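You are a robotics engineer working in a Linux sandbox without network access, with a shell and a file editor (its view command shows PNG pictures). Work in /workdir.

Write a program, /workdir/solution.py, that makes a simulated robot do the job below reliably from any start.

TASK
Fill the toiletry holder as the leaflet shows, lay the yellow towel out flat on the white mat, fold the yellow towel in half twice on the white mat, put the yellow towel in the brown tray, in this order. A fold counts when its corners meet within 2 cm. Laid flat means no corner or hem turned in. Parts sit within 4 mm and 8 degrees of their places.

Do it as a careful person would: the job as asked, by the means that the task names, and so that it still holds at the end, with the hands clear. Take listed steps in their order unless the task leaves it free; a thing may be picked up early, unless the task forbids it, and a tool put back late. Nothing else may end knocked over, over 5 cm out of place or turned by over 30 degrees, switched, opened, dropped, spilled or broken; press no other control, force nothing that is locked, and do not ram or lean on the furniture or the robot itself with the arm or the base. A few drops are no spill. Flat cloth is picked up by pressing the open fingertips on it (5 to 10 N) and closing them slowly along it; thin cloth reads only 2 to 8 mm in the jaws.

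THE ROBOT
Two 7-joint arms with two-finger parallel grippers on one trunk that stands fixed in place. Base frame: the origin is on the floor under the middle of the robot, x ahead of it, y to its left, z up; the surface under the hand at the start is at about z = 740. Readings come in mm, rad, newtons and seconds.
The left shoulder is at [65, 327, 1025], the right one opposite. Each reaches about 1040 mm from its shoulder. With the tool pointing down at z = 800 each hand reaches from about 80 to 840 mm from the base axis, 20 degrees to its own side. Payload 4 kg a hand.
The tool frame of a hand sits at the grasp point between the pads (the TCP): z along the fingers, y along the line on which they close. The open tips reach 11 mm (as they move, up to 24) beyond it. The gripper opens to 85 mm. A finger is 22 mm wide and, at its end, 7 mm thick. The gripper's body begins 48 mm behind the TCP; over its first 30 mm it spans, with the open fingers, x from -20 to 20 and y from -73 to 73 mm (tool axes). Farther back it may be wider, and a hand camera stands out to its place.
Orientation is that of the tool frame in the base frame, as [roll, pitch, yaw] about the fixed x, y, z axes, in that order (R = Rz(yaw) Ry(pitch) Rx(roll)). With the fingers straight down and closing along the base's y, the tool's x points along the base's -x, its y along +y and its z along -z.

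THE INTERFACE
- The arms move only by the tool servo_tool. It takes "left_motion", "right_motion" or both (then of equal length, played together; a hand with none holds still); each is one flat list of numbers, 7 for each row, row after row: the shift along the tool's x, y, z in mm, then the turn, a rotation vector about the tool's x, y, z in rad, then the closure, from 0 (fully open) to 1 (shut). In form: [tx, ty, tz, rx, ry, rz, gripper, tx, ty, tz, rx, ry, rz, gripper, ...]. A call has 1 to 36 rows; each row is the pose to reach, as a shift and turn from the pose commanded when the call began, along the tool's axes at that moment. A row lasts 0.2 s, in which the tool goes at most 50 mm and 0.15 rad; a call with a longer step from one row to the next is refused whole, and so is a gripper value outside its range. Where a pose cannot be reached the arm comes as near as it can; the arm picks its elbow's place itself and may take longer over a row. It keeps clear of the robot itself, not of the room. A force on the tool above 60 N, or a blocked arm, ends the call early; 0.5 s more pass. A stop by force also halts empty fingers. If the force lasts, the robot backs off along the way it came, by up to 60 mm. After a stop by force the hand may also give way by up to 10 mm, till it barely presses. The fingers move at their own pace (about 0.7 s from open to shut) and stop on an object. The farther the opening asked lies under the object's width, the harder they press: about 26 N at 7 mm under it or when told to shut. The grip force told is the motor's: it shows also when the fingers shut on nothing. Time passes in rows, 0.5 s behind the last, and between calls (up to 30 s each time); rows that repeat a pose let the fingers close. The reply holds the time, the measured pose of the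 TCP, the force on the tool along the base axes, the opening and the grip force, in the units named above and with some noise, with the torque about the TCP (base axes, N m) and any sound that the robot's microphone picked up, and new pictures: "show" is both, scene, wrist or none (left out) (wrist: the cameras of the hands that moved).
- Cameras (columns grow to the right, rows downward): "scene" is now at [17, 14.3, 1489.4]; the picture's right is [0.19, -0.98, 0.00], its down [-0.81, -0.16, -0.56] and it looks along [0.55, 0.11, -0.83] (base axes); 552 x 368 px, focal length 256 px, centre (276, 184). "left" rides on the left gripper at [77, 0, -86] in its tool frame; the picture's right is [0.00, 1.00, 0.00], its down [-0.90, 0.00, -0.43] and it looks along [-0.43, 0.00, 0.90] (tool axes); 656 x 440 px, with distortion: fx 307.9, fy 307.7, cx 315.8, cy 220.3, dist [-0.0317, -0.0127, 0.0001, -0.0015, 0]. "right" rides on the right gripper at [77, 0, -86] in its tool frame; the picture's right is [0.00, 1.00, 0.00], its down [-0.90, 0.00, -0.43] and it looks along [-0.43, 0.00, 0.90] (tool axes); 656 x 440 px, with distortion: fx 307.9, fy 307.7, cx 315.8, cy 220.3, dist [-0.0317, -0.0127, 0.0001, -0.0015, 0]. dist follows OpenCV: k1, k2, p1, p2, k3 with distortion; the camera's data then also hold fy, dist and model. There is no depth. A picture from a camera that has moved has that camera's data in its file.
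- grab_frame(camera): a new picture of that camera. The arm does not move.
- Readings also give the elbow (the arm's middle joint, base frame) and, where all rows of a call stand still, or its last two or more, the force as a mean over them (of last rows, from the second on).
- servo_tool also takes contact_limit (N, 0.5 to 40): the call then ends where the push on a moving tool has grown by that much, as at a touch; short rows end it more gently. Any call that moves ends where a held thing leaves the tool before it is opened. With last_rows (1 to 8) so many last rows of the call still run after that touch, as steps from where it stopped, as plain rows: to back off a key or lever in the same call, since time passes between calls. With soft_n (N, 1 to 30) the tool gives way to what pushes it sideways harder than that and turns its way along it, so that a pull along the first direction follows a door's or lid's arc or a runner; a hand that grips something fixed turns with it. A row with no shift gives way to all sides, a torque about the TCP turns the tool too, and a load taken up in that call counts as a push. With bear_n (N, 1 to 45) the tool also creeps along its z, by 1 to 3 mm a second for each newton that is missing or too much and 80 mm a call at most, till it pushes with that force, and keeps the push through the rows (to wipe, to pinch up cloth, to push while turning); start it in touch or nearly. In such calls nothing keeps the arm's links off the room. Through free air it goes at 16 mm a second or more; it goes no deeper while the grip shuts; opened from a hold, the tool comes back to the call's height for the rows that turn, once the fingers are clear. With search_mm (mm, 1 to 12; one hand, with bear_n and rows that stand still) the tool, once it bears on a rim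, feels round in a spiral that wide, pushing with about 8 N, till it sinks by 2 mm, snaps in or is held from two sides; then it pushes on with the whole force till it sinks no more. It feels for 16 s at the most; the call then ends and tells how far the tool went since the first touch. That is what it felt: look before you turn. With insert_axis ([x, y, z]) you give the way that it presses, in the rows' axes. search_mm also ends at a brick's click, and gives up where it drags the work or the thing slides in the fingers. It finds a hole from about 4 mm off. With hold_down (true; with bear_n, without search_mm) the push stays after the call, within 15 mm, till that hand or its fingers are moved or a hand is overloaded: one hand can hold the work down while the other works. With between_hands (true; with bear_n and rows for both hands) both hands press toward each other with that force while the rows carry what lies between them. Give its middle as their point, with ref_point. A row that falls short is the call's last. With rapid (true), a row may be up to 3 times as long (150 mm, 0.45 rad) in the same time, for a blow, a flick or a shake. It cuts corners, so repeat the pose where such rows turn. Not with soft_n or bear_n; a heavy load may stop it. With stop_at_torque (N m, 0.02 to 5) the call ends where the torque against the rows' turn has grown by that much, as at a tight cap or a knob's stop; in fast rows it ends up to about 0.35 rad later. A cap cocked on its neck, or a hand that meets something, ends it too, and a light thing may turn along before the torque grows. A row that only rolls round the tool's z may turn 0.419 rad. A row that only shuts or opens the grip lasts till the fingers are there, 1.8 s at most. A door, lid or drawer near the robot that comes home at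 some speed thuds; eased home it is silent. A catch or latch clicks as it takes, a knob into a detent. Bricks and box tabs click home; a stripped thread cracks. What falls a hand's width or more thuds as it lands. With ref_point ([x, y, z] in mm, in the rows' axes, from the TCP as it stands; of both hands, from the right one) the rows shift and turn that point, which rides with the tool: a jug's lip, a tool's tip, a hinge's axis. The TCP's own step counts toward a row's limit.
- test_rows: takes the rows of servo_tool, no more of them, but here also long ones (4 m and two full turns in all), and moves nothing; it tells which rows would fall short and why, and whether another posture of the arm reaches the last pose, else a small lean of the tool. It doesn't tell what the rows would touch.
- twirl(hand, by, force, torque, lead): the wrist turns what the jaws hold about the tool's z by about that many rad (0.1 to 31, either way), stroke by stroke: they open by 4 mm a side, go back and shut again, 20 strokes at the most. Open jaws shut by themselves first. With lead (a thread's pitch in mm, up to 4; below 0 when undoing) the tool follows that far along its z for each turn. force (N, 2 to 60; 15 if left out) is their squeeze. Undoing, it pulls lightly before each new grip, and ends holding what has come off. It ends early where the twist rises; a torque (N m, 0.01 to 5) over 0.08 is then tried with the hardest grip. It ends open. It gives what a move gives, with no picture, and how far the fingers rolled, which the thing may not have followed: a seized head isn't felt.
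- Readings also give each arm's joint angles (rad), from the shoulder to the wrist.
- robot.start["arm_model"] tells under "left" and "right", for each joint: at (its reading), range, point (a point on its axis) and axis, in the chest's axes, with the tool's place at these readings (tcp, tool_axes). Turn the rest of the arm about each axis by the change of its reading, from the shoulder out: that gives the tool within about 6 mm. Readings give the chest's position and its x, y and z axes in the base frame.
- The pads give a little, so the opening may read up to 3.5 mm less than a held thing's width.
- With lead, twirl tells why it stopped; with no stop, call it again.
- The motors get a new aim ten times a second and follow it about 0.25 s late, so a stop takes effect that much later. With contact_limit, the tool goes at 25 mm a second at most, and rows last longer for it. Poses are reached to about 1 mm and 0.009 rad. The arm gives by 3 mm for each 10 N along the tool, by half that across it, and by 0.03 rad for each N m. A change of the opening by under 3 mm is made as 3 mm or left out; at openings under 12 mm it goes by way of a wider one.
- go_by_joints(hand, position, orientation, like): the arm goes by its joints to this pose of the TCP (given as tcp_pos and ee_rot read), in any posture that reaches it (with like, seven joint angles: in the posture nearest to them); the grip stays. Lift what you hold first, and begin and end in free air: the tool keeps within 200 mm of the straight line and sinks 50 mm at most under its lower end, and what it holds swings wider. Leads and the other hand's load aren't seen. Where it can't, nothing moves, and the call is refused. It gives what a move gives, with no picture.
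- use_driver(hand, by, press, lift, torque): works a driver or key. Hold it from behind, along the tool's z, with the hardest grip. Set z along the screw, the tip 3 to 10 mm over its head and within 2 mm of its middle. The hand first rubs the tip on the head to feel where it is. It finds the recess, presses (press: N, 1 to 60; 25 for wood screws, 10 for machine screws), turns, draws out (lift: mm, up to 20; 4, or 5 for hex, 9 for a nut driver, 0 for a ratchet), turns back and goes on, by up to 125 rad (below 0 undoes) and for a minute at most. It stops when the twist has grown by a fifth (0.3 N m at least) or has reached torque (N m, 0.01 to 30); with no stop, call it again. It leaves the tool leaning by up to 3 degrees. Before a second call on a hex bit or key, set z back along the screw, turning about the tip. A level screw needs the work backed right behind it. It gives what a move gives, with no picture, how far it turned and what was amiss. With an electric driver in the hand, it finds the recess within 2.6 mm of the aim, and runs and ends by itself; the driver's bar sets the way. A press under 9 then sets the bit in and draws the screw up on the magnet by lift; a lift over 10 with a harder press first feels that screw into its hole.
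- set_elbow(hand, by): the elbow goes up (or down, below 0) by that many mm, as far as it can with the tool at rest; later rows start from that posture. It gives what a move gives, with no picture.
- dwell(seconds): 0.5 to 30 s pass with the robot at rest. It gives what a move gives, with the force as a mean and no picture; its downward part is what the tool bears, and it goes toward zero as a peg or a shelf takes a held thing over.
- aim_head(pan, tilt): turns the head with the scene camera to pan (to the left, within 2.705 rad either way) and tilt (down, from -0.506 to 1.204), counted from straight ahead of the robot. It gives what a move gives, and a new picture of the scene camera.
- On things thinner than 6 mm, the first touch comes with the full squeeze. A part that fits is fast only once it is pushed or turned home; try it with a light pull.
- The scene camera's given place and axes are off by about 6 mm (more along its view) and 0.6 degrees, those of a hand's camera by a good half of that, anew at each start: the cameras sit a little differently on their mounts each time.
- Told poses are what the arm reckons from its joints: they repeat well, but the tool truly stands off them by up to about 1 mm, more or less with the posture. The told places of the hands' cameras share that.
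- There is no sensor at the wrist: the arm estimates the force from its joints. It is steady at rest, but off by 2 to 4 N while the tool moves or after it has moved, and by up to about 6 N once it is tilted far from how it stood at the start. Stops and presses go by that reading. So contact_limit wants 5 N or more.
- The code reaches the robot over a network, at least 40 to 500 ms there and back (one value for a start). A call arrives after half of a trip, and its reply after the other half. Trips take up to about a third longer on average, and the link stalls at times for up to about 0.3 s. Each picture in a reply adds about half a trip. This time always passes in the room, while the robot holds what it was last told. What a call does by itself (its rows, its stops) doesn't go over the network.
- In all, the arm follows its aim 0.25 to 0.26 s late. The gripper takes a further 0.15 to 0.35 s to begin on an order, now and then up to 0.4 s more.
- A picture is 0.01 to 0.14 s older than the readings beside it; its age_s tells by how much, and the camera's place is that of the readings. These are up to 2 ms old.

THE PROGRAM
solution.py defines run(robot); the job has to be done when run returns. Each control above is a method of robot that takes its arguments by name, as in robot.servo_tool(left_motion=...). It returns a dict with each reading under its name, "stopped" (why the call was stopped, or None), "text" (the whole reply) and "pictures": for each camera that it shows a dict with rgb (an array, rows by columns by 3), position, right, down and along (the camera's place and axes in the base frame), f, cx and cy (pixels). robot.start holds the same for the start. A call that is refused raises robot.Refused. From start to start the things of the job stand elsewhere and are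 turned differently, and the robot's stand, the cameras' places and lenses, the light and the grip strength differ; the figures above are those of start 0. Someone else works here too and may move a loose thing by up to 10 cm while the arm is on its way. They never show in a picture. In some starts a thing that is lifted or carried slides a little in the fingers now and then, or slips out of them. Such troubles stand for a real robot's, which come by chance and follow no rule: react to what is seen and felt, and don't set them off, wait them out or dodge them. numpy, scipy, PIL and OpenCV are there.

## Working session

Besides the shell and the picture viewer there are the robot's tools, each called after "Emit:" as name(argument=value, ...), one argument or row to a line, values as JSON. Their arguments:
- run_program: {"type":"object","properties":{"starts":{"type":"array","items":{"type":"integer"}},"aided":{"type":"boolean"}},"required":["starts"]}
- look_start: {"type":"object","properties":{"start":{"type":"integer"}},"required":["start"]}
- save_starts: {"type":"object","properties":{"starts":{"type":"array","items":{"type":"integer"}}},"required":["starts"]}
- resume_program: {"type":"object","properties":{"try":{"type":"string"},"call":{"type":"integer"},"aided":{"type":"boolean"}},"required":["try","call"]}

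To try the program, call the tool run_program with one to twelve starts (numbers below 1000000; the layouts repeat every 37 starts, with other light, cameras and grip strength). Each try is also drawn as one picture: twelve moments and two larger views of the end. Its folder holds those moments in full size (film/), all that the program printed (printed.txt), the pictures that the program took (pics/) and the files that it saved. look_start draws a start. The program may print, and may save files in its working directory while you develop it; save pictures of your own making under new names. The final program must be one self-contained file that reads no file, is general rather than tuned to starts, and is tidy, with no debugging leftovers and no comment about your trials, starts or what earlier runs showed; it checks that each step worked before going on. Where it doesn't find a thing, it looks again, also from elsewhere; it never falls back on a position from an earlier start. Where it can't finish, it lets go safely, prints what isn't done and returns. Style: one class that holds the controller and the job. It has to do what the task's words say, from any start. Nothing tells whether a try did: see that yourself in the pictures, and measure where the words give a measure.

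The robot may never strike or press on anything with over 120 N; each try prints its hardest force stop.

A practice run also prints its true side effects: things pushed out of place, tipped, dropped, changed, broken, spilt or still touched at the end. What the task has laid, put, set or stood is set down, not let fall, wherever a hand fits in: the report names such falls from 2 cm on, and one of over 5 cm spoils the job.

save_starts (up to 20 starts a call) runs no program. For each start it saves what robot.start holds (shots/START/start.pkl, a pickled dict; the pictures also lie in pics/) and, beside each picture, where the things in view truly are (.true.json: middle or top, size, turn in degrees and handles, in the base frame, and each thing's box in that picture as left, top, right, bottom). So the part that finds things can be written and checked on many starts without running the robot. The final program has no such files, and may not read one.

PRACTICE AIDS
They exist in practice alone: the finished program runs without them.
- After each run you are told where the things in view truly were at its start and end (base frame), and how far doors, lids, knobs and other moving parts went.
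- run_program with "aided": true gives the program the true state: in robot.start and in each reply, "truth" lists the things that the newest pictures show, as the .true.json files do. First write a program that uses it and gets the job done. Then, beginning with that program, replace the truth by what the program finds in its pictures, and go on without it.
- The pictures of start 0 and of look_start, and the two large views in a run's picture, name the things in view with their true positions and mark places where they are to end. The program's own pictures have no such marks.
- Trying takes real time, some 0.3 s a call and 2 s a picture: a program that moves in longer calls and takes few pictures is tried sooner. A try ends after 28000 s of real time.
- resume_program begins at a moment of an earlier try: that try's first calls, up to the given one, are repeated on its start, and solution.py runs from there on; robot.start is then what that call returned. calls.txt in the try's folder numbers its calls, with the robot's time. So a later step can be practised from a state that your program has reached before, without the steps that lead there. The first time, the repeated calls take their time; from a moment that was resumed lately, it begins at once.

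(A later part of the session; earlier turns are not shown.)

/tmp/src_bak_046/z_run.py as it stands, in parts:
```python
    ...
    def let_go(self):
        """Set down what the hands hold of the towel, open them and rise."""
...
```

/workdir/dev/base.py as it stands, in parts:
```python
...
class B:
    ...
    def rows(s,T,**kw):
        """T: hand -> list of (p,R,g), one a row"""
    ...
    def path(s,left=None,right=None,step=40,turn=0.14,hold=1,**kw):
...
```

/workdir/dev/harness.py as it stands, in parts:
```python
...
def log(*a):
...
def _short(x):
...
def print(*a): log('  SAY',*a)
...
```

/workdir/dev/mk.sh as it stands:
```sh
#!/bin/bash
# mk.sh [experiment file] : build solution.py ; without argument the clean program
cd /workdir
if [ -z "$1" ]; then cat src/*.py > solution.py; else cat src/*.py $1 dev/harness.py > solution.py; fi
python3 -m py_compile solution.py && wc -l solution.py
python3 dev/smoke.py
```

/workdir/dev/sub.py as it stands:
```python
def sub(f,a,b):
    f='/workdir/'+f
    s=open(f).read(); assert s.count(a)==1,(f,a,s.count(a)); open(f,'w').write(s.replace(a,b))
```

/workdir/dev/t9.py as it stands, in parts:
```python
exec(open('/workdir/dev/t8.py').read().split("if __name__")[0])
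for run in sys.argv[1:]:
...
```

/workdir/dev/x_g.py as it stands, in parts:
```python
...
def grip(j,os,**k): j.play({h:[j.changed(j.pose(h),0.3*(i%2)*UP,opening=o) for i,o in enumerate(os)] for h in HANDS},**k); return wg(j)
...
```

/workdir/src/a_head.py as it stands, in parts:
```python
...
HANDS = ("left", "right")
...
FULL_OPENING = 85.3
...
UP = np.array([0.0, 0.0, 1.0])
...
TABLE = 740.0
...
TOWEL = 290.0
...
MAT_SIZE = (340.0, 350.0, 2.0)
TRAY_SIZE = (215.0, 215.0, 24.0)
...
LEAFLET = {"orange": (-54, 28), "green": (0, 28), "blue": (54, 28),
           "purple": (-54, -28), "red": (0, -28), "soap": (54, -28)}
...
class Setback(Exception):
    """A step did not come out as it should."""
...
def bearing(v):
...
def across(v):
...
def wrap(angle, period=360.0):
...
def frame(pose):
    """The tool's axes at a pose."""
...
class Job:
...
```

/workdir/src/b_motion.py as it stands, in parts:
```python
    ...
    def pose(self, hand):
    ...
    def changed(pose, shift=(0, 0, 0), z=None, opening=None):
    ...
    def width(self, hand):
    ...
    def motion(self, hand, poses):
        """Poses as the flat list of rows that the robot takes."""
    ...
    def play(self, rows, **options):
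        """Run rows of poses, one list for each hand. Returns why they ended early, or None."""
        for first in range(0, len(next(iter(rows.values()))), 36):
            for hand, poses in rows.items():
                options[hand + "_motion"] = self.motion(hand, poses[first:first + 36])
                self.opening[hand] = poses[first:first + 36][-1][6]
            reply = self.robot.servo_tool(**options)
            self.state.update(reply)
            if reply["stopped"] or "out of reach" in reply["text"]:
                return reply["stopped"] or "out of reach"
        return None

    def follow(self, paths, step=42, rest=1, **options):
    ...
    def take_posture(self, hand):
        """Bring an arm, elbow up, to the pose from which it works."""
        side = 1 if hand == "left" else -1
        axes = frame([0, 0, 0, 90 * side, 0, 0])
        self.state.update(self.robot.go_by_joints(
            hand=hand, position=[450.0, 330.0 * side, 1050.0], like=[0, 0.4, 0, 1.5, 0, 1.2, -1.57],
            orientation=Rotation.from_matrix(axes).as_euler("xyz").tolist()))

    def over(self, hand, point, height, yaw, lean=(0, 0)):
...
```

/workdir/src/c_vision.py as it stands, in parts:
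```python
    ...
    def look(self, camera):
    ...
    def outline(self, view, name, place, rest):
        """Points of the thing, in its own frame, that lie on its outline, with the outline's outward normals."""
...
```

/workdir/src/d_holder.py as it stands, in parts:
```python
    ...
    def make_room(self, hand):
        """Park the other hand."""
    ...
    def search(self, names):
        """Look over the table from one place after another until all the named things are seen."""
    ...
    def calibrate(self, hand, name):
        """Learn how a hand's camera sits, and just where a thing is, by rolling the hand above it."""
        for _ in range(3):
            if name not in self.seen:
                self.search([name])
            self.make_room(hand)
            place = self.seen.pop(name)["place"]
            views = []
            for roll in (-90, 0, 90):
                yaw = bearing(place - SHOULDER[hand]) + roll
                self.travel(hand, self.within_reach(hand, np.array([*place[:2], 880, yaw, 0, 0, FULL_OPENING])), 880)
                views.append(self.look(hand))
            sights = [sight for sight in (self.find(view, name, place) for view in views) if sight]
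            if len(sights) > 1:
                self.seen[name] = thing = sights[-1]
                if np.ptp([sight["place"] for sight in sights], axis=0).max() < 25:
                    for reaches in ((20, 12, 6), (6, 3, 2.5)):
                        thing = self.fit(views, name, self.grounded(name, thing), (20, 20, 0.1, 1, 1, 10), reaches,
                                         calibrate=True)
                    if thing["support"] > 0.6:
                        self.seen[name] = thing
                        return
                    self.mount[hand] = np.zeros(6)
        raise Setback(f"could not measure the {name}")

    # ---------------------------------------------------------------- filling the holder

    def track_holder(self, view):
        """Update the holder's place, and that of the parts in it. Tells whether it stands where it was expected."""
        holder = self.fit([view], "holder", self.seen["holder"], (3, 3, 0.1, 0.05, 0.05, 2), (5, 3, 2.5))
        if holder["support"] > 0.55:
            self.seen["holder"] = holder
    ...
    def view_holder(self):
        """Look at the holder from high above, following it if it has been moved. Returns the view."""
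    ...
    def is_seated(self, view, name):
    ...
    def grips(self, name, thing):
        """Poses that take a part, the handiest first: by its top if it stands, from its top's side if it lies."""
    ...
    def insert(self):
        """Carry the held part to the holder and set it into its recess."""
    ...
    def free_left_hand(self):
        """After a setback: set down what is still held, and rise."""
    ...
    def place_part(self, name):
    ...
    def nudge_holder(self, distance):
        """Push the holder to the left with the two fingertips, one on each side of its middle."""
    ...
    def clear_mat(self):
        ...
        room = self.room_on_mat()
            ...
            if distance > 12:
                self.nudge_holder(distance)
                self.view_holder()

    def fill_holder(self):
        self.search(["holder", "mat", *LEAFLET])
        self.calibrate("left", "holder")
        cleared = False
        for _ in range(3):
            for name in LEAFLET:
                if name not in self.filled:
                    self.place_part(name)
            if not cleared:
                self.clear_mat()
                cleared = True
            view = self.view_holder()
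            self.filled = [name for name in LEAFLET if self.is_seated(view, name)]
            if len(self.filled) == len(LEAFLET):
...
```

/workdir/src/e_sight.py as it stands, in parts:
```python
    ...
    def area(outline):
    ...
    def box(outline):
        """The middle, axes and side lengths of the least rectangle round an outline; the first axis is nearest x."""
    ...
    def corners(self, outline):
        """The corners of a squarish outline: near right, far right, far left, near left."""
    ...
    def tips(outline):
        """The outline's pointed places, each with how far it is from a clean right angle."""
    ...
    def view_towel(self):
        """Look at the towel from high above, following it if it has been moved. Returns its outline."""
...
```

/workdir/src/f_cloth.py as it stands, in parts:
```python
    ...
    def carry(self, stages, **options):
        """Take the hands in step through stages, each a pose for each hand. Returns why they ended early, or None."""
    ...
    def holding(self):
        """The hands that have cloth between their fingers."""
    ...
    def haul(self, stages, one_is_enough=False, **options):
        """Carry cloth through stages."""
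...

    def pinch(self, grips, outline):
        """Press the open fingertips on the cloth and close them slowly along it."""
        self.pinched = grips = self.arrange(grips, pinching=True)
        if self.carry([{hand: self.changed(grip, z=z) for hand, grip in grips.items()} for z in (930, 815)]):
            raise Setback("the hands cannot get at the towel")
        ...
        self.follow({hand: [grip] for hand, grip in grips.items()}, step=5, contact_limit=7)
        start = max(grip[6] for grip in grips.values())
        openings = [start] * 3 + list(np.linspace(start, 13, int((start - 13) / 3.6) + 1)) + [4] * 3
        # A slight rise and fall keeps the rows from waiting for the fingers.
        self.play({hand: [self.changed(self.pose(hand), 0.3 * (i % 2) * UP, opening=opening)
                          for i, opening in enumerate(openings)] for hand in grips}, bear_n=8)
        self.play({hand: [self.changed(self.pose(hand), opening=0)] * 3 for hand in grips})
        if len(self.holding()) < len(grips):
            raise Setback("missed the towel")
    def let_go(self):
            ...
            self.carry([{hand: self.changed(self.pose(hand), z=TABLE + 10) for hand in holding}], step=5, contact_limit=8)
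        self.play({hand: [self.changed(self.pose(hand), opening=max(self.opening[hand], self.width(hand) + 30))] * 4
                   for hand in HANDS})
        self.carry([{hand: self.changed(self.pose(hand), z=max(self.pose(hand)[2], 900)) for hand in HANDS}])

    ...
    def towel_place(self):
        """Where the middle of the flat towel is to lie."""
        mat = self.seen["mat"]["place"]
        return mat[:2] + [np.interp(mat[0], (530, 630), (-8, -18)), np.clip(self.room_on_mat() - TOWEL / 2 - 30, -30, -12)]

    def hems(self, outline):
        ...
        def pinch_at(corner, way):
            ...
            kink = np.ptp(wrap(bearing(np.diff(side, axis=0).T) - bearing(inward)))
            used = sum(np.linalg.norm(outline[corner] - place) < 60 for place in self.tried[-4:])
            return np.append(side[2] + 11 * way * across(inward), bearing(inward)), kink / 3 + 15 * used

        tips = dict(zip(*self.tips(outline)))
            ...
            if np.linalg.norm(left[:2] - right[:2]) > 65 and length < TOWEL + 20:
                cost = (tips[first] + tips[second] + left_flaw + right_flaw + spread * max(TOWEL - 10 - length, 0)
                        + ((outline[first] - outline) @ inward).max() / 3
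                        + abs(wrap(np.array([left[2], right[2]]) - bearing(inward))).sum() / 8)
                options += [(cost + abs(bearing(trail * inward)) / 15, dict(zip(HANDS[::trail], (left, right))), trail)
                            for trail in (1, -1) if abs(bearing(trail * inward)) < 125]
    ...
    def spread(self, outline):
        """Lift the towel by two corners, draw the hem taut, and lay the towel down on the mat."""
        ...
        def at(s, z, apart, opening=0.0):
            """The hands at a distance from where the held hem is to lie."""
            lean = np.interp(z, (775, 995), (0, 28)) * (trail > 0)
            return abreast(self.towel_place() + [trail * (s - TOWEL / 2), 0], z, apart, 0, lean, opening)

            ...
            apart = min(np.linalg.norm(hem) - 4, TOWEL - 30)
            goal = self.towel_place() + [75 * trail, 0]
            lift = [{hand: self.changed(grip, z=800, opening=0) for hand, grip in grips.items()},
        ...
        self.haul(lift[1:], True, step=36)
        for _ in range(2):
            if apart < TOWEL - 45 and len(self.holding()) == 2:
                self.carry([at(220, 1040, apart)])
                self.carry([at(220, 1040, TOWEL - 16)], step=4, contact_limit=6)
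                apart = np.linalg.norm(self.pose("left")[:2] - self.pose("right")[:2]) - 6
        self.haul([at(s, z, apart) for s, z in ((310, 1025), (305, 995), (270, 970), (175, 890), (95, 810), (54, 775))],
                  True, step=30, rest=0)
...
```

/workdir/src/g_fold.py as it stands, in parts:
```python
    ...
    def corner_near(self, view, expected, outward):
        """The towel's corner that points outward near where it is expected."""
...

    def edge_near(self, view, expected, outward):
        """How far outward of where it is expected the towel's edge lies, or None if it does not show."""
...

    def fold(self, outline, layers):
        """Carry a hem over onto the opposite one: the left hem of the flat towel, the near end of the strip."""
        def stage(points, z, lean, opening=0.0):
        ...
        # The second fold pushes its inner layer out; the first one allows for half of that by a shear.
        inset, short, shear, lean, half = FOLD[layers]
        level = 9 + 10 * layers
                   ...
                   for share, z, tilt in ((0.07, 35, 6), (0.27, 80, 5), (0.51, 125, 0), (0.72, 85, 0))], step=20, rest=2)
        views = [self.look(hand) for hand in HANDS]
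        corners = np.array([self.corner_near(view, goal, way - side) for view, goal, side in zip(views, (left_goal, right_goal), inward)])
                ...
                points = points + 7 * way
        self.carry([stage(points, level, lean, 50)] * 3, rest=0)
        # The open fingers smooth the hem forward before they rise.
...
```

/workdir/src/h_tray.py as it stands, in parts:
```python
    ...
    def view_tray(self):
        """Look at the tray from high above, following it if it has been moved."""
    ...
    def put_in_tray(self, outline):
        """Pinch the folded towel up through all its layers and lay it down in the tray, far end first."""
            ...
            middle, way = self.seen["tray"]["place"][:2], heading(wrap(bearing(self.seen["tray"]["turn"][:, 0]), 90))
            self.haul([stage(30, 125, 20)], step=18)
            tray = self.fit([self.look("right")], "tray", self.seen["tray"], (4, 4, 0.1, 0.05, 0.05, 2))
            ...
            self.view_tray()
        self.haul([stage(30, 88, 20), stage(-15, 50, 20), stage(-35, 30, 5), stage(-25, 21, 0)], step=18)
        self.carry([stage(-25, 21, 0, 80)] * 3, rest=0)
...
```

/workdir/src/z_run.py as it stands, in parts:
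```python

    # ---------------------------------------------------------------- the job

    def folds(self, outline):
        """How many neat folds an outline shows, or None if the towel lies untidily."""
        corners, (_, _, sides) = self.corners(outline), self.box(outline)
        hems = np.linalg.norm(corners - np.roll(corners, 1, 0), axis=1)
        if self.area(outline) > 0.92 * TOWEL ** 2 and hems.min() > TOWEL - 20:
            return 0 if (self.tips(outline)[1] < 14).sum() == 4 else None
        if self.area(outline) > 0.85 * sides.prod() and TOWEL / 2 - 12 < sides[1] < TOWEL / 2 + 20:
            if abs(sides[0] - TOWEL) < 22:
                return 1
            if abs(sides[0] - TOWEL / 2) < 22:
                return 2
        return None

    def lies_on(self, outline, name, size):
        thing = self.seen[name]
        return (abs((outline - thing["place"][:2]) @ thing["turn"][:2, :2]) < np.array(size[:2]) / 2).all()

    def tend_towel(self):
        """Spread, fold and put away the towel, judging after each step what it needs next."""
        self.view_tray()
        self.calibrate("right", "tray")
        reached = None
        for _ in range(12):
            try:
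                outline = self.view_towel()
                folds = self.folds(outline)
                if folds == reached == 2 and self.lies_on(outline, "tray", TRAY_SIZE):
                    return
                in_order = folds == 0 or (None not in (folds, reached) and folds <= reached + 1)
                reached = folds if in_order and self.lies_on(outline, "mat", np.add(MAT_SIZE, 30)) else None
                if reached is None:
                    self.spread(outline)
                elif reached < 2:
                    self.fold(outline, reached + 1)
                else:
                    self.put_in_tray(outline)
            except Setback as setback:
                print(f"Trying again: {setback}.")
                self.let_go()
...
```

```bash
cd /workdir && cp -r src /tmp/src_bak_052 && cat > /tmp/e1.py <<'EOF'
import sys; sys.path.insert(0,'/workdir/dev')
from sub import sub
# ---- motion
sub('src/b_motion.py','''            for hand, poses in rows.items():
                options[hand + "_motion"] = self.motion(hand, poses[first:first + 36])
                self.opening[hand] = poses[first:first + 36][-1][6]
            reply = self.robot.servo_tool(**options)
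            self.state.update(reply)
            if reply["stopped"] or "out of reach" in reply["text"]:
                return reply["stopped"] or "out of reach"
        return None
''','''            part = {hand: poses[first:first + 36] for hand, poses in rows.items()}
            reply = self.robot.servo_tool(**{hand + "_motion": self.motion(hand, part[hand]) for hand in part}, **options)
            self.state.update(reply)
            self.opening.update({hand: poses[-1][6] for hand, poses in part.items()})
            miss = max(np.linalg.norm(self.pose(hand)[:6] - poses[-1][:6]) for hand, poses in part.items())
            if reply["stopped"] or ("out of reach" in reply["text"] and miss > 4):
                return reply["stopped"] or "out of reach"
        return None
''')
sub('src/b_motion.py','''        axes = frame([0, 0, 0, 90 * side, 0, 0])
        self.state.update(self.robot.go_by_joints(
            hand=hand, position=[450.0, 330.0 * side, 1050.0], like=[0, 0.4, 0, 1.5, 0, 1.2, -1.57],
            orientation=Rotation.from_matrix(axes).as_euler("xyz").tolist()))
''','''        orientation = Rotation.from_matrix(frame([0, 0, 0, 90 * side, 0, 0])).as_euler("xyz").tolist()
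        for x, y, z in ((450, 330, 1050), (480, 420, 1100), (520, 260, 1020)):
            try:
                return self.state.update(self.robot.go_by_joints(
                    hand=hand, position=[x, y * side, z], orientation=orientation, like=[0, 0.4, 0, 1.5, 0, 1.2, -1.57]))
            except self.robot.Refused:
                continue
        raise Setback(f"the {hand} arm cannot take its posture")
''')
# ---- pinch
sub('src/f_cloth.py','''    def pinch(self, grips, outline):''','''    def work_jaws(self, openings, **options):
        """Take the jaws through lists of openings. Returns why they ended early, or None."""
        # A slight rise and fall keeps the rows from waiting for the fingers.
        return self.play({hand: [self.changed(self.pose(hand), 0.3 * (i % 2) * UP, opening=opening)
                                 for i, opening in enumerate(steps)] for hand, steps in openings.items()}, **options)

    def pinch(self, grips, outline):''')
sub('src/f_cloth.py','for z in (930, 815)]):','for z in (900, 815)]):')
sub('src/f_cloth.py','''        start = max(grip[6] for grip in grips.values())
        openings = [start] * 3 + list(np.linspace(start, 13, int((start - 13) / 3.6) + 1)) + [4] * 3
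        # A slight rise and fall keeps the rows from waiting for the fingers.
        self.play({hand: [self.changed(self.pose(hand), 0.3 * (i % 2) * UP, opening=opening)
                          for i, opening in enumerate(openings)] for hand in grips}, bear_n=8)
        self.play({hand: [self.changed(self.pose(hand), opening=0)] * 3 for hand in grips})
''','''        for _ in range(3):
            starts = {hand: min(self.width(hand), grip[6]) for hand, grip in grips.items()}
            count = int(max(max(starts.values()) - 13, 0) / 3.6) + 1
            if not self.work_jaws({hand: [start] * 3 + [*np.linspace(start, min(start, 13), count), 4, 4, 4]
                                   for hand, start in starts.items()}, bear_n=8):
                break
        self.play({hand: [self.changed(self.pose(hand), opening=0)] * 3 for hand in grips})
        for _ in range(2):  # jaws that have stalled on the ridge of cloth grip firmly from a fresh start
            weak = [hand for hand in self.holding() if self.state[hand + "_grip_force"] < 12]
            if weak:
                self.work_jaws({hand: [12] * 3 + [0] * 4 for hand in weak})
''')
# ---- spreading
sub('src/f_cloth.py','(530, 630), (-8, -18))','(530, 630), (-1, -11))')
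sub('src/f_cloth.py','[trail * (s - TOWEL / 2), 0]','[trail * (s - TOWEL / 2 - 7), 0]')
sub('src/f_cloth.py','goal = self.towel_place() + [75 * trail, 0]','goal = self.towel_place() + [68 * trail, 0]')
sub('src/f_cloth.py','''            used = sum(np.linalg.norm(outline[corner] - place) < 60 for place in self.tried[-4:])
            return np.append(side[2] + 11 * way * across(inward), bearing(inward)), kink / 3 + 15 * used
''','''            point = side[2] + np.interp(spread, (0, 0.2), (6, 11)) * way * across(inward)
            used = sum(np.linalg.norm(outline[corner] - place) < 60 for place in self.tried[-4:])
            on_tray = self.lies_on(point, "tray", np.add(TRAY_SIZE, 30))
            return np.append(point, bearing(inward)), kink / 3 + 15 * used + 40 * on_tray
''')
sub('src/f_cloth.py','''                cost = (tips[first] + tips[second] + left_flaw + right_flaw + spread * max(TOWEL - 10 - length, 0)
                        + ((outline[first] - outline) @ inward).max() / 3
                        + abs(wrap(np.array([left[2], right[2]]) - bearing(inward))).sum() / 8)
''','''                bulge = ((outline[first] - outline) @ inward).max()
                whole = abs(length - TOWEL + 5) < 13 and max(tips[first], tips[second]) < 12 and bulge < 10
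                cost = (tips[first] + tips[second] + left_flaw + right_flaw + spread * max(TOWEL - 10 - length, 0)
                        + bulge / 3 + abs(wrap(np.array([left[2], right[2]]) - bearing(inward))).sum() / 8 - 25 * whole)
''')
sub('src/f_cloth.py','''        for _ in range(2):
            if apart < TOWEL - 45 and len(self.holding()) == 2:
                self.carry([at(220, 1040, apart)])
                self.carry([at(220, 1040, TOWEL - 16)], step=4, contact_limit=6)
                apart = np.linalg.norm(self.pose("left")[:2] - self.pose("right")[:2]) - 6
''','''        if apart < TOWEL - 45 and len(self.holding()) == 2:
            self.carry([at(220, 1040, TOWEL - 16)], step=4, contact_limit=6)
            apart = np.linalg.norm(self.pose("left")[:2] - self.pose("right")[:2]) - 6
''')
# ---- folding
s=open('src/g_fold.py').read()
a=s.index('    def edge_near'); b=s.index('    def fold(')
s=s[:a]+s[b:]
open('src/g_fold.py','w').write(s)
sub('src/g_fold.py','inset, short, shear, lean, half = FOLD[layers]','inset, short, shear, lean = {1: (12, 32, 11, 0), 2: (19, 38, -1, 10)}[layers]')
s=open('src/g_fold.py').read()
a=s.index('        views = [self.look(hand) for hand in HANDS]'); b=s.index('        self.carry([stage(points, level, lean, 50)] * 3')
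s=s[:a]+'''        corners = np.array([self.corner_near(self.look(hand), goal, way - side)
                            for hand, goal, side in zip(HANDS, (left_goal, right_goal), inward)])
        aside = (corners - [left, right]).mean(0) if layers == 1 else corners[0] - left_goal
        goals += ((corners - goals) @ way)[:, None] * way + (shear + aside @ across(way)) * across(way)
        points = goals - short * way
        self.haul([stage(points - 10 * way, level + 15, lean / 2), stage(points, level, lean)], step=20)
'''+s[b:]
open('src/g_fold.py','w').write(s)
EOF
python3 /tmp/e1.py && sed -n 12,50p src/g_fold.py; grep -h "OUT" runs/04[4-9]*/log.txt | grep -E "folds [12]" | sed 's/\.\([] ]\)/\1/g; s/  */ /g; s/, /,/g' | cut -c1-170 | head -30
```

```text
    def fold(self, outline, layers):
        """Carry a hem over onto the opposite one: the left hem of the flat towel, the near end of the strip."""
        def stage(points, z, lean, opening=0.0):
            poses = {hand: np.array([*point, TABLE + z, bearing(way) + 90, *(lean * way), opening])
                     for hand, point in zip(HANDS, points)}
            if layers == 2:
                poses["left"][4:6] -= 12 * across(way)
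                poses["right"][3:6] += [-180, *(12 * across(way))]
            return poses

        # The second fold pushes its inner layer out; the first one allows for half of that by a shear.
        inset, short, shear, lean = {1: (12, 32, 11, 0), 2: (19, 38, -1, 10)}[layers]
        level = 9 + 10 * layers
        left, right, right_goal, left_goal = np.roll(self.corners(outline), -1 - layers, 0)
        way = unit(left_goal + right_goal - left - right) if layers == 1 else unit(left_goal - left)
        inward = np.array([[-1], [1]]) * across(way)
        if layers == 2:  # the open side of the strip has no single corner
            end = outline[(outline - left) @ inward[0] > 100]
            right = left + 146 * inward[0] + np.percentile((end - left) @ way, 3) * way
        starts = np.array([left, right]) + inset * inward
        goals = starts + (np.array([left_goal, right_goal]) - starts) @ way[:, None] * way
        self.pinch(stage(starts + 16 * way, 4 * layers, 3 + 3 * layers, 38), outline)
        self.haul([stage(starts + share * (goals - starts), z, tilt)
                   for share, z, tilt in ((0.07, 35, 6), (0.27, 80, 5), (0.51, 125, 0), (0.72, 85, 0))], step=20, rest=2)
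        corners = np.array([self.corner_near(self.look(hand), goal, way - side)
                            for hand, goal, side in zip(HANDS, (left_goal, right_goal), inward)])
        aside = (corners - [left, right]).mean(0) if layers == 1 else corners[0] - left_goal
        goals += ((corners - goals) @ way)[:, None] * way + (shear + aside @ across(way)) * across(way)
        points = goals - short * way
        self.haul([stage(points - 10 * way, level + 15, lean / 2), stage(points, level, lean)], step=20)
        self.carry([stage(points, level, lean, 50)] * 3, rest=0)
        # The open fingers smooth the hem forward before they rise.
        self.carry([stage(points + s * way, level + z, 6 + 3 * layers, 50) for s, z in ((15, 0), (58, 0), (64, 21))],
                   step=12, rest=0)
        self.carry([{hand: self.changed(self.pose(hand), z=900) for hand in HANDS}])
        self.towel = (3 * goals + starts).mean(0) / 4
 OUT from 157 area 0.50 box [298 149] fill 0.95 rel [ 10 -65] hems [297 147 294 146] tips [3 9 4 5] folds 1 gaps [5,8,280,285,287,292] open 0.52
 OUT from 174 area 0.26 box [153 152] fill 0.93 rel [ 76 -58] hems [148 144 138 151] tips [10 9 17 20] folds 2 gaps [4,5,6,11,14,16] open 0.26
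 OUT from 190 area 0.26 box [154 156] fill 0.91 rel [ 142 -324] hems [146 147 138 150] tips [30 31 10 23 14 33] folds 2 gaps [6,8,9,11,16,19] open 0.26
 OUT from 162 area 0.50 box [300 151] fill 0.94 rel [ 11 -75] hems [297 145 291 146] tips [ 4 9 12 11] folds 1 gaps [4,13,281,284,290,293] open 0.52
 OUT from 179 area 0.26 box [154 152] fill 0.93 rel [ 81 -70] hems [150 140 140 151] tips [33 15 5 15 19] folds 2 gaps [3,5,7,17,21,24] open 0.27
 OUT from 195 area 0.26 box [156 159] fill 0.88 rel [ 130 -335] hems [156 145 134 145] tips [15 12 6 15 22] folds 2 gaps [3,4,6,16,20,22] open 0.26
 OUT from 252 area 0.51 box [300 155] fill 0.93 rel [ -8 -113] hems [282 152 298 147] tips [10 8 3 10] folds 1 gaps [7,21,275,280,282,287] open 0.54
 OUT from 157 area 0.51 box [300 150] fill 0.95 rel [ 11 -62] hems [295 148 293 146] tips [ 3 8 11 8] folds 1 gaps [3,10,282,285,289,292] open 0.52
 OUT from 174 area 0.26 box [152 152] fill 0.95 rel [ 80 -55] hems [140 147 140 150] tips [25 6 19 16] folds 2 gaps [2,9,9,10,17,19] open 0.26
 OUT from 190 area 0.26 box [150 158] fill 0.92 rel [ 235 -307] hems [139 157 137 141] tips [17 18 36 23 17 24] folds 2 gaps [4,6,9,16,16,23] open 0.26
 OUT from 248 area 0.47 box [311 145] fill 0.87 rel [ 0 52] hems [282 143 298 110] tips [ 3 29 17 20 6] folds 1 gaps [90,107,272,276,280,316] open 0.49
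 OUT from 177 area 0.51 box [304 149] fill 0.95 rel [ 8 -82] hems [299 145 297 148] tips [7 7 7 8] folds 1 gaps [9,10,279,286,289,296] open 0.53
 OUT from 194 area 0.27 box [158 159] fill 0.91 rel [ 76 -89] hems [152 152 144 151] tips [11 6 18 20] folds 2 gaps [4,8,20,22,28,30] open 0.28
 OUT from 210 area 0.26 box [155 160] fill 0.89 rel [ 185 -329] hems [157 159 139 140] tips [ 6 6 20 12] folds 2 gaps [6,11,14,19,20,25] open 0.26
 OUT from 135 area 0.50 box [307 149] fill 0.93 rel [-22 -77] hems [290 144 301 146] tips [ 3 8 5 25 11] folds 1 gaps [9,21,273,282,289,298] open 0.53
 OUT from 152 area 0.27 box [161 153] fill 0.92 rel [ 49 -68] hems [161 150 144 150] tips [ 3 4 22 4] folds 2 gaps [8,17,23,25,30,31] open 0.29
 OUT from 187 area 0.25 box [148 155] fill 0.91 rel [ 128 -343] hems [141 147 141 146] tips [18 20 19 2] folds 2 gaps [5,6,7,18,20,23] open 0.25
 OUT from 200 area 0.25 box [148 155] fill 0.91 rel [ 128 -343] hems [141 147 142 145] tips [17 19 15 3] folds 2 gaps [5,6,7,18,20,23] open 0.25
 OUT from 211 area 0.25 box [148 155] fill 0.91 rel [ 128 -343] hems [141 148 141 145] tips [18 20 16 2] folds 2 gaps [5,6,7,18,20,23] open 0.25
 OUT from 59 area 0.52 box [305 152] fill 0.94 rel [ 4 -63] hems [293 147 296 147] tips [23 6 9 2 19] folds 1 gaps [12,18,273,285,289,301] open 0.54
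 OUT from 76 area 0.27 box [158 155] fill 0.93 rel [ 75 -56] hems [150 148 149 147] tips [13 5 22 17] folds 2 gaps [11,12,20,24,32,34] open 0.27
 OUT from 92 area 0.26 box [152 157] fill 0.93 rel [ 156 -352] hems [144 152 145 146] tips [10 12 8 30 26 41] folds 2 gaps [9,13,25,30,36,39] open 0.26
 OUT from 96 area 0.50 box [310 149] fill 0.91 rel [ -3 -78] hems [302 149 299 139] tips [ 9 4 8 18] folds 1 gaps [8,9,279,287,288,296] open 0.52
 OUT from 113 area 0.28 box [162 157] fill 0.91 rel [ 68 -83] hems [154 148 143 152] tips [ 3 23 38 11 8] folds 2 gaps [5,6,8,10,12,18] open 0.28
 OUT from 152 area 0.27 box [163 154] fill 0.90 rel [ 155 -374] hems [149 150 152 139] tips [ 0 18 42 16 11] folds 2 gaps [1,8,9,11,16,16] open 0.27
 OUT from 144 area 0.52 box [304 153] fill 0.93 rel [ -3 -79] hems [295 148 297 146] tips [ 3 8 2 20] folds 1 gaps [10,11,278,288,289,299] open 0.55
 OUT from 161 area 0.27 box [157 155] fill 0.92 rel [ 65 -79] hems [152 148 140 152] tips [16 9 15 18] folds 2 gaps [6,8,10,13,15,22] open 0.27
 OUT from 177 area 0.24 box [149 156] fill 0.85 rel [ 123 -316] hems [125 143 147 151] tips [ 1 4 12 14 33] folds 2 gaps [2,10,12,17,17,27] open 0.23
 OUT from 68 area 0.50 box [300 149] fill 0.95 rel [ 2 -56] hems [298 146 294 143] tips [4 9 7 4] folds 1 gaps [5,11,278,283,288,293] open 0.53
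 OUT from 94 area 0.26 box [152 154] fill 0.92 rel [ 74 -51] hems [142 146 140 151] tips [ 5 21 16 18] folds 2 gaps [4,5,8,8,9,11] open 0.26
```

```bash
cd /workdir && cat > /tmp/e2.py <<'EOF'
import sys; sys.path.insert(0,'/workdir/dev')
from sub import sub
sub('src/h_tray.py','self.haul([stage(30, 125, 20)], step=18)','self.haul([stage(30, 125, 12)], step=18)')
sub('src/h_tray.py','stage(30, 88, 20), stage(-15, 50, 20), stage(-35, 30, 5)','stage(30, 88, 12), stage(-15, 50, 12), stage(-35, 30, 3)')
s=open('src/h_tray.py').read()
s+='''
    def bring_to_mat(self, outline):
        """Pinch up an untidy towel in its middle and set it down on the mat."""
        def stage(point, z, opening=0.0):
            return {"right": np.array([*point, TABLE + z, -90, 0, 0, opening])}

        places = (outline[::20, None] + outline[::20]).reshape(-1, 2) / 2
        middle = max(places, key=lambda place: cv2.pointPolygonTest(outline.astype(np.float32), tuple(place), True))
        goal = self.towel_place() + [0, -40]
        self.make_room("right")
        self.pinch(stage(middle, 8, 60), outline)
        self.haul([stage(middle, 270), stage(goal + [60, 0], 270), stage(goal, 60), stage(goal, 30)], step=25)
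        self.carry([stage(goal, 30, 80)] * 3 + [stage(goal, 160, 80)])
        self.towel = goal
'''
open('src/h_tray.py','w').write(s)
open('src/z_run.py','w').write('''
    # ---------------------------------------------------------------- the job

    def folds(self, outline):
        """How many neat folds an outline shows, or None if the towel lies untidily."""
        corners, (length, width) = self.corners(outline), self.box(outline)[2]
        hems = np.linalg.norm(corners - np.roll(corners, 1, 0), axis=1)
        if self.area(outline) > 0.92 * TOWEL ** 2 and hems.min() > TOWEL - 20:
            return 0 if (self.tips(outline)[1] < 14).sum() == 4 else None
        if self.area(outline) > 0.85 * length * width and hems.min() > TOWEL / 2 - 15 and width < TOWEL / 2 + 16:
            if abs(length - TOWEL - 5) < 18:
                return 1
            if abs(length - TOWEL / 2 - 5) < 15:
                return 2
        return None

    def lies_on(self, points, name, size):
        thing = self.seen[name]
        return (abs((points - thing["place"][:2]) @ thing["turn"][:2, :2]) < np.array(size[:2]) / 2).all()

    def is_put_away(self, outline):
        """Whether the towel lies in the tray and is still folded."""
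        sides = self.box(outline)[2]
        return (self.lies_on(outline, "tray", np.add(TRAY_SIZE, 6)) and sides.max() < TOWEL / 2 + 28
                and self.area(outline) > max(0.2 * TOWEL ** 2, 0.8 * sides.prod()))

    def tend_towel(self):
        """Spread, fold and put away the towel, judging after each step what it needs next."""
        self.view_tray()
        self.calibrate("right", "tray")
        reached, setbacks, laid_in_tray = None, 0, False
        for _ in range(30):
            try:
                outline = self.view_towel()
                if laid_in_tray and not self.is_put_away(outline):
                    self.view_tray()
                if laid_in_tray and self.is_put_away(outline):
                    return
                folds, laid_in_tray = self.folds(outline), False
                in_order = folds == 0 or (None not in (folds, reached) and folds <= reached + 1)
                in_place = folds == reached == 2 or self.lies_on(outline, "mat", np.add(MAT_SIZE, 30))
                reached = folds if in_order and in_place and setbacks < 3 else None
                if reached == 2:
                    self.put_in_tray(outline)
                    laid_in_tray = True
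                elif reached is not None:
                    self.fold(outline, reached + 1)
                elif setbacks % 4 == 3 or self.lies_on(outline.mean(0), "tray", TRAY_SIZE):
                    self.bring_to_mat(outline)
                else:
                    self.spread(outline)
                setbacks = 0
            except Setback as setback:
                print(f"Trying again: {setback}.")
                setbacks += 1
                self.let_go()
        raise Setback("the towel does not come right")

    def withdraw(self):
        """Set down whatever the hands still hold, and park them."""
        for step in (self.free_left_hand if self.held else self.let_go,
                     lambda: self.make_room("left"), lambda: self.make_room("right")):
            try:
                step()
            except (Setback, self.robot.Refused) as trouble:
                print(f"The hands may not be clear: {trouble}.")

    def run(self):
        steps = [("finding the things", self.survey), ("filling the holder", self.fill_holder),
                 ("making room for the towel", self.clear_mat),
                 ("spreading, folding and putting away the towel", self.tend_towel),
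                 ("checking the holder once more", self.fill_holder)]
        try:
            while steps:
                steps[0][1]()
                steps.pop(0)
            print("Done.")
        except (Setback, self.robot.Refused) as trouble:
            print(f"Not done: {'; '.join(name for name, _ in steps)} ({trouble}).")
        finally:
            self.withdraw()


def run(robot):
    Job(robot).run()
''')
s=open('src/d_holder.py').read()
a=s.index('    def fill_holder(self):')
s=s[:a]+'''    def fill_holder(self):
        """Set the missing parts in, in the leaflet's order, until one look shows them all seated."""
        for _ in range(4):
            for name in LEAFLET:
                if name not in self.filled:
                    self.place_part(name)
            self.make_room("left")
            view = self.view_holder()
            self.filled = [name for name in LEAFLET if self.is_seated(view, name)]
            if len(self.filled) == len(LEAFLET):
                return
        raise Setback("not all parts are in the holder")
'''
open('src/d_holder.py','w').write(s)
sub('src/d_holder.py','''        raise Setback(f"could not measure the {name}")
''','''        raise Setback(f"could not measure the {name}")

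    def survey(self):
        for hand in ("right", "left"):
            self.take_posture(hand)
        self.search(["holder", "mat", *LEAFLET])
        self.calibrate("left", "holder")
''')
sub('src/d_holder.py','''                self.nudge_holder(distance)
                self.view_holder()
''','''                try:
                    self.nudge_holder(distance)
                except Setback as setback:
                    print(f"Trying again: {setback}.")
                    self.free_left_hand()
                self.fill_holder()
''')
EOF
python3 /tmp/e2.py; cat > dev/x_tow.py <<'EOF'
TRACE=['can_carry']
def main(j):
    j.survey(); log('CLEARED',_short(j.seen['mat']))
    j.tend_towel(); j.withdraw()
EOF
cat > dev/x_all.py <<'EOF'
TRACE=['find','fit','take','insert','best_grip','is_seated','track_holder','set_down','can_carry']
def main(j): j.run()
EOF
cat dev/smoke.py; dev/mk.sh dev/x_all.py
```

```text
# runs solution.py against a stub that stops at the first call; also lists undefined names
import runpy,pickle,os,ast,builtins,sys
src=open('/workdir/solution.py').read(); tree=ast.parse(src)
defined=set(dir(builtins))|{'STATE'}
for n in ast.walk(tree):
    if isinstance(n,ast.Name) and not isinstance(n.ctx,ast.Load): defined.add(n.id)
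    elif isinstance(n,(ast.FunctionDef,ast.ClassDef)): defined.add(n.name)
    elif isinstance(n,ast.arg): defined.add(n.arg)
    elif isinstance(n,ast.alias): defined.add((n.asname or n.name).split('.')[0])
    elif isinstance(n,ast.ExceptHandler) and n.name: defined.add(n.name)
bad={n.id for n in ast.walk(tree) if isinstance(n,ast.Name) and n.id not in defined}
attrs={n.attr for n in ast.walk(tree) if isinstance(n,ast.Attribute) and not isinstance(n.ctx,ast.Load)}
bad|={n.attr for n in ast.walk(tree) if isinstance(n,ast.Attribute) and isinstance(n.value,ast.Name) and n.value.id in('self','j') and n.attr not in defined|attrs|{'__dict__'}}
if bad: print('UNDEFINED',bad)
os.makedirs('/tmp/smoke',exist_ok=True); os.chdir('/tmp/smoke')
class Stop(BaseException): pass
class R:
    start=pickle.load(open('/workdir/shots/0/start.pkl','rb'))
    class Refused(Exception): pass
    def __getattr__(s,n): raise Stop(n)
try: runpy.run_path('/workdir/solution.py')['run'](R())
except Stop as e: print('smoke ok:',e)
1452 solution.py
smoke ok: servo_tool
```

```bash
cd /workdir && python3 - <<'EOF'
import sys; sys.path.insert(0,'/workdir/dev')
from sub import sub
sub('src/f_cloth.py','''        self.play({hand: [self.changed(self.pose(hand), opening=max(self.opening[hand], self.width(hand) + 30))] * 4
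                   for hand in HANDS})
''','''        self.work_jaws({hand: [np.clip(self.width(hand) + 30, self.opening[hand], FULL_OPENING)] * 4 for hand in HANDS})
''')
EOF
dev/mk.sh dev/x_all.py
```

```text
1451 solution.py
smoke ok: servo_tool
```

Emit:
run_program(
  starts=[3,7,10,14],
  aided=true,
)

```text
start 3: the program ran to its end; ended at 402 s after 199 calls; force stops 0; side effects: none; picture: runs/053_start3/film.png
truly, at the start (base frame, mm): toiletry holder middle [474.0, 494.0, 754.0], turned -98.0 degrees; orange hair wash bottle middle [597.0, 435.0, 783.0], turned -172.0 degrees; green hair balm bottle middle [742.0, 511.0, 783.0], turned -84.0 degrees; blue shower gel bottle middle [530.0, 363.0, 783.0], turned 20.0 degrees; purple hand cream bottle middle [642.0, 490.0, 783.0], turned -91.0 degrees; red bath foam bottle middle [439.0, 359.0, 783.0], turned -142.0 degrees; pink soap bar middle [731.0, 381.0, 762.0], turned 117.0 degrees; yellow towel middle [494.0, -249.0, 752.0], its own corners [[413.0, -146.0, 743.0], [487.0, -422.0, 745.0], [568.0, -339.0, 743.0], [504.0, -82.0, 761.0]], 46% lying open; white mat top [580.0, 150.0, 742.0], turned -90.0 degrees; brown tray top [697.0, -180.0, 745.0], turned -93.0 degrees; brown tray middle [697.0, -180.0, 752.0], turned -93.0 degrees
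truly, at the end (base frame, mm): toiletry holder middle [475.0, 493.0, 754.0], turned -98.0 degrees; orange hair wash bottle middle [510.0, 543.0, 791.0], turned -170.0 degrees; green hair balm bottle middle [503.0, 489.0, 791.0], turned -83.0 degrees; blue shower gel bottle middle [494.0, 436.0, 791.0], turned 22.0 degrees; purple hand cream bottle middle [455.0, 550.0, 791.0], turned -85.0 degrees; red bath foam bottle middle [447.0, 497.0, 791.0], turned -140.0 degrees; pink soap bar middle [439.0, 444.0, 770.0], turned 82.0 degrees; yellow towel middle [684.0, -181.0, 763.0], its own corners [[737.0, -250.0, 766.0], [716.0, -261.0, 748.0], [724.0, -262.0, 753.0], [747.0, -257.0, 748.0]], 23% lying open; white mat top [580.0, 150.0, 742.0], turned -90.0 degrees

start 7: the program ran to its end; ended at 519 s after 232 calls; force stops 0; side effects: none; picture: runs/053_start7/film.png
truly, at the start (base frame, mm): toiletry holder middle [576.0, 314.0, 755.0], turned 84.0 degrees; orange hair wash bottle middle [709.0, 294.0, 783.0], turned 155.0 degrees; green hair balm bottle middle [581.0, 469.0, 783.0], turned 73.0 degrees; blue shower gel bottle middle [675.0, 455.0, 783.0], turned -119.0 degrees; purple hand cream bottle middle [775.0, 455.0, 783.0], turned 103.0 degrees; red bath foam bottle middle [731.0, 391.0, 783.0], turned -118.0 degrees; pink soap bar middle [513.0, 462.0, 762.0], turned 2.0 degrees; yellow towel middle [524.0, -350.0, 752.0], its own corners [[441.0, -249.0, 743.0], [521.0, -523.0, 745.0], [600.0, -439.0, 743.0], [530.0, -183.0, 761.0]], 46% lying open; white mat top [630.0, 50.0, 742.0], turned -90.0 degrees; brown tray top [830.0, -277.0, 745.0], turned -71.0 degrees
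truly, at the end (base frame, mm): toiletry holder middle [576.0, 315.0, 755.0], turned 84.0 degrees; orange hair wash bottle middle [543.0, 264.0, 793.0], turned 158.0 degrees; green hair balm bottle middle [548.0, 318.0, 792.0], turned 77.0 degrees; blue shower gel bottle middle [554.0, 371.0, 791.0], turned -115.0 degrees; purple hand cream bottle middle [599.0, 258.0, 793.0], turned 108.0 degrees; red bath foam bottle middle [604.0, 313.0, 792.0], turned -115.0 degrees; pink soap bar middle [609.0, 365.0, 771.0], turned 84.0 degrees; yellow towel middle [820.0, -287.0, 760.0], its own corners [[900.0, -347.0, 748.0], [900.0, -333.0, 754.0], [908.0, -332.0, 759.0], [889.0, -331.0, 767.0]], 25% lying open; white mat top [630.0, 50.0, 742.0], turned -90.0 degrees; brown tray top [830.0, -277.0, 745.0], turned -71.0 degrees

start 10: the program ran to its end; ended at 516 s after 246 calls; force stops 0; side effects: none; picture: runs/053_start10/film.png
truly, at the start (base frame, mm): toiletry holder middle [517.0, 342.0, 756.0], turned -84.0 degrees; orange hair wash bottle middle [669.0, 465.0, 783.0], turned 67.0 degrees; green hair balm bottle middle [456.0, 495.0, 783.0], turned 157.0 degrees; blue shower gel bottle middle [400.0, 411.0, 783.0], turned 111.0 degrees; purple hand cream bottle middle [680.0, 375.0, 783.0], turned -26.0 degrees; red bath foam bottle middle [575.0, 493.0, 783.0], turned -80.0 degrees; pink soap bar middle [592.0, 570.0, 762.0], turned 114.0 degrees; yellow towel middle [427.0, -203.0, 752.0], its own corners [[346.0, -100.0, 743.0], [421.0, -376.0, 745.0], [501.0, -293.0, 743.0], [436.0, -36.0, 761.0]], 46% lying open; white mat top [530.0, 150.0, 742.0], turned -90.0 degrees; brown tray top [661.0, -197.0, 745.0], turned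 -79.0 degrees; brown tray middle [661.0, -197.0, 752.0], turned -79.0 degrees
truly, at the end (base frame, mm): toiletry holder middle [517.0, 342.0, 756.0], turned -85.0 degrees; orange hair wash bottle middle [541.0, 398.0, 792.0], turned 62.0 degrees; green hair balm bottle middle [546.0, 345.0, 793.0], turned 150.0 degrees; blue shower gel bottle middle [551.0, 290.0, 794.0], turned 107.0 degrees; purple hand cream bottle middle [485.0, 392.0, 792.0], turned -28.0 degrees; red bath foam bottle middle [490.0, 339.0, 793.0], turned -84.0 degrees; pink soap bar middle [496.0, 286.0, 773.0], turned 96.0 degrees; yellow towel middle [653.0, -203.0, 763.0], its own corners [[715.0, -276.0, 759.0], [706.0, -265.0, 772.0], [712.0, -262.0, 748.0], [707.0, -269.0, 754.0]], 23% lying open; white mat top [530.0, 150.0, 742.0], turned -90.0 degrees

start 14: the program ran to its end; ended at 463 s after 220 calls; force stops 0; side effects: none; picture: runs/053_start14/film.png
truly, at the start (base frame, mm): toiletry holder middle [523.0, 421.0, 754.0], turned -83.0 degrees; orange hair wash bottle middle [664.0, 458.0, 783.0], turned 113.0 degrees; green hair balm bottle middle [774.0, 403.0, 783.0], turned -7.0 degrees; blue shower gel bottle middle [744.0, 457.0, 783.0], turned -14.0 degrees; purple hand cream bottle middle [793.0, 348.0, 783.0], turned -65.0 degrees; red bath foam bottle middle [495.0, 559.0, 783.0], turned -20.0 degrees; pink soap bar middle [720.0, 566.0, 762.0], turned -152.0 degrees; yellow towel middle [531.0, -249.0, 752.0], its own corners [[454.0, -143.0, 743.0], [518.0, -422.0, 745.0], [601.0, -342.0, 743.0], [547.0, -83.0, 761.0]], 46% lying open; white mat top [630.0, 100.0, 742.0], turned -90.0 degrees; brown tray top [749.0, -209.0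, 745.0], turned -86.0 degrees; brown tray middle [749.0, -209.0, 752.0], turned -86.0 degrees
truly, at the end (base frame, mm): toiletry holder middle [523.0, 421.0, 754.0], turned -83.0 degrees; orange hair wash bottle middle [544.0, 478.0, 791.0], turned 109.0 degrees; green hair balm bottle middle [551.0, 424.0, 791.0], turned -10.0 degrees; blue shower gel bottle middle [558.0, 372.0, 791.0], turned -18.0 degrees; purple hand cream bottle middle [488.0, 472.0, 791.0], turned -68.0 degrees; red bath foam bottle middle [495.0, 419.0, 791.0], turned -22.0 degrees; pink soap bar middle [501.0, 365.0, 770.0], turned -82.0 degrees; yellow towel middle [736.0, -214.0, 761.0], its own corners [[800.0, -294.0, 758.0], [787.0, -286.0, 771.0], [776.0, -283.0, 748.0], [802.0, -277.0, 753.0]], 25% lying open; white mat top [630.0, 100.0, 742.0], turned -90.0 degrees; brown tray top [749.0, -209.0, 745.0], turned -86.0 degrees
```

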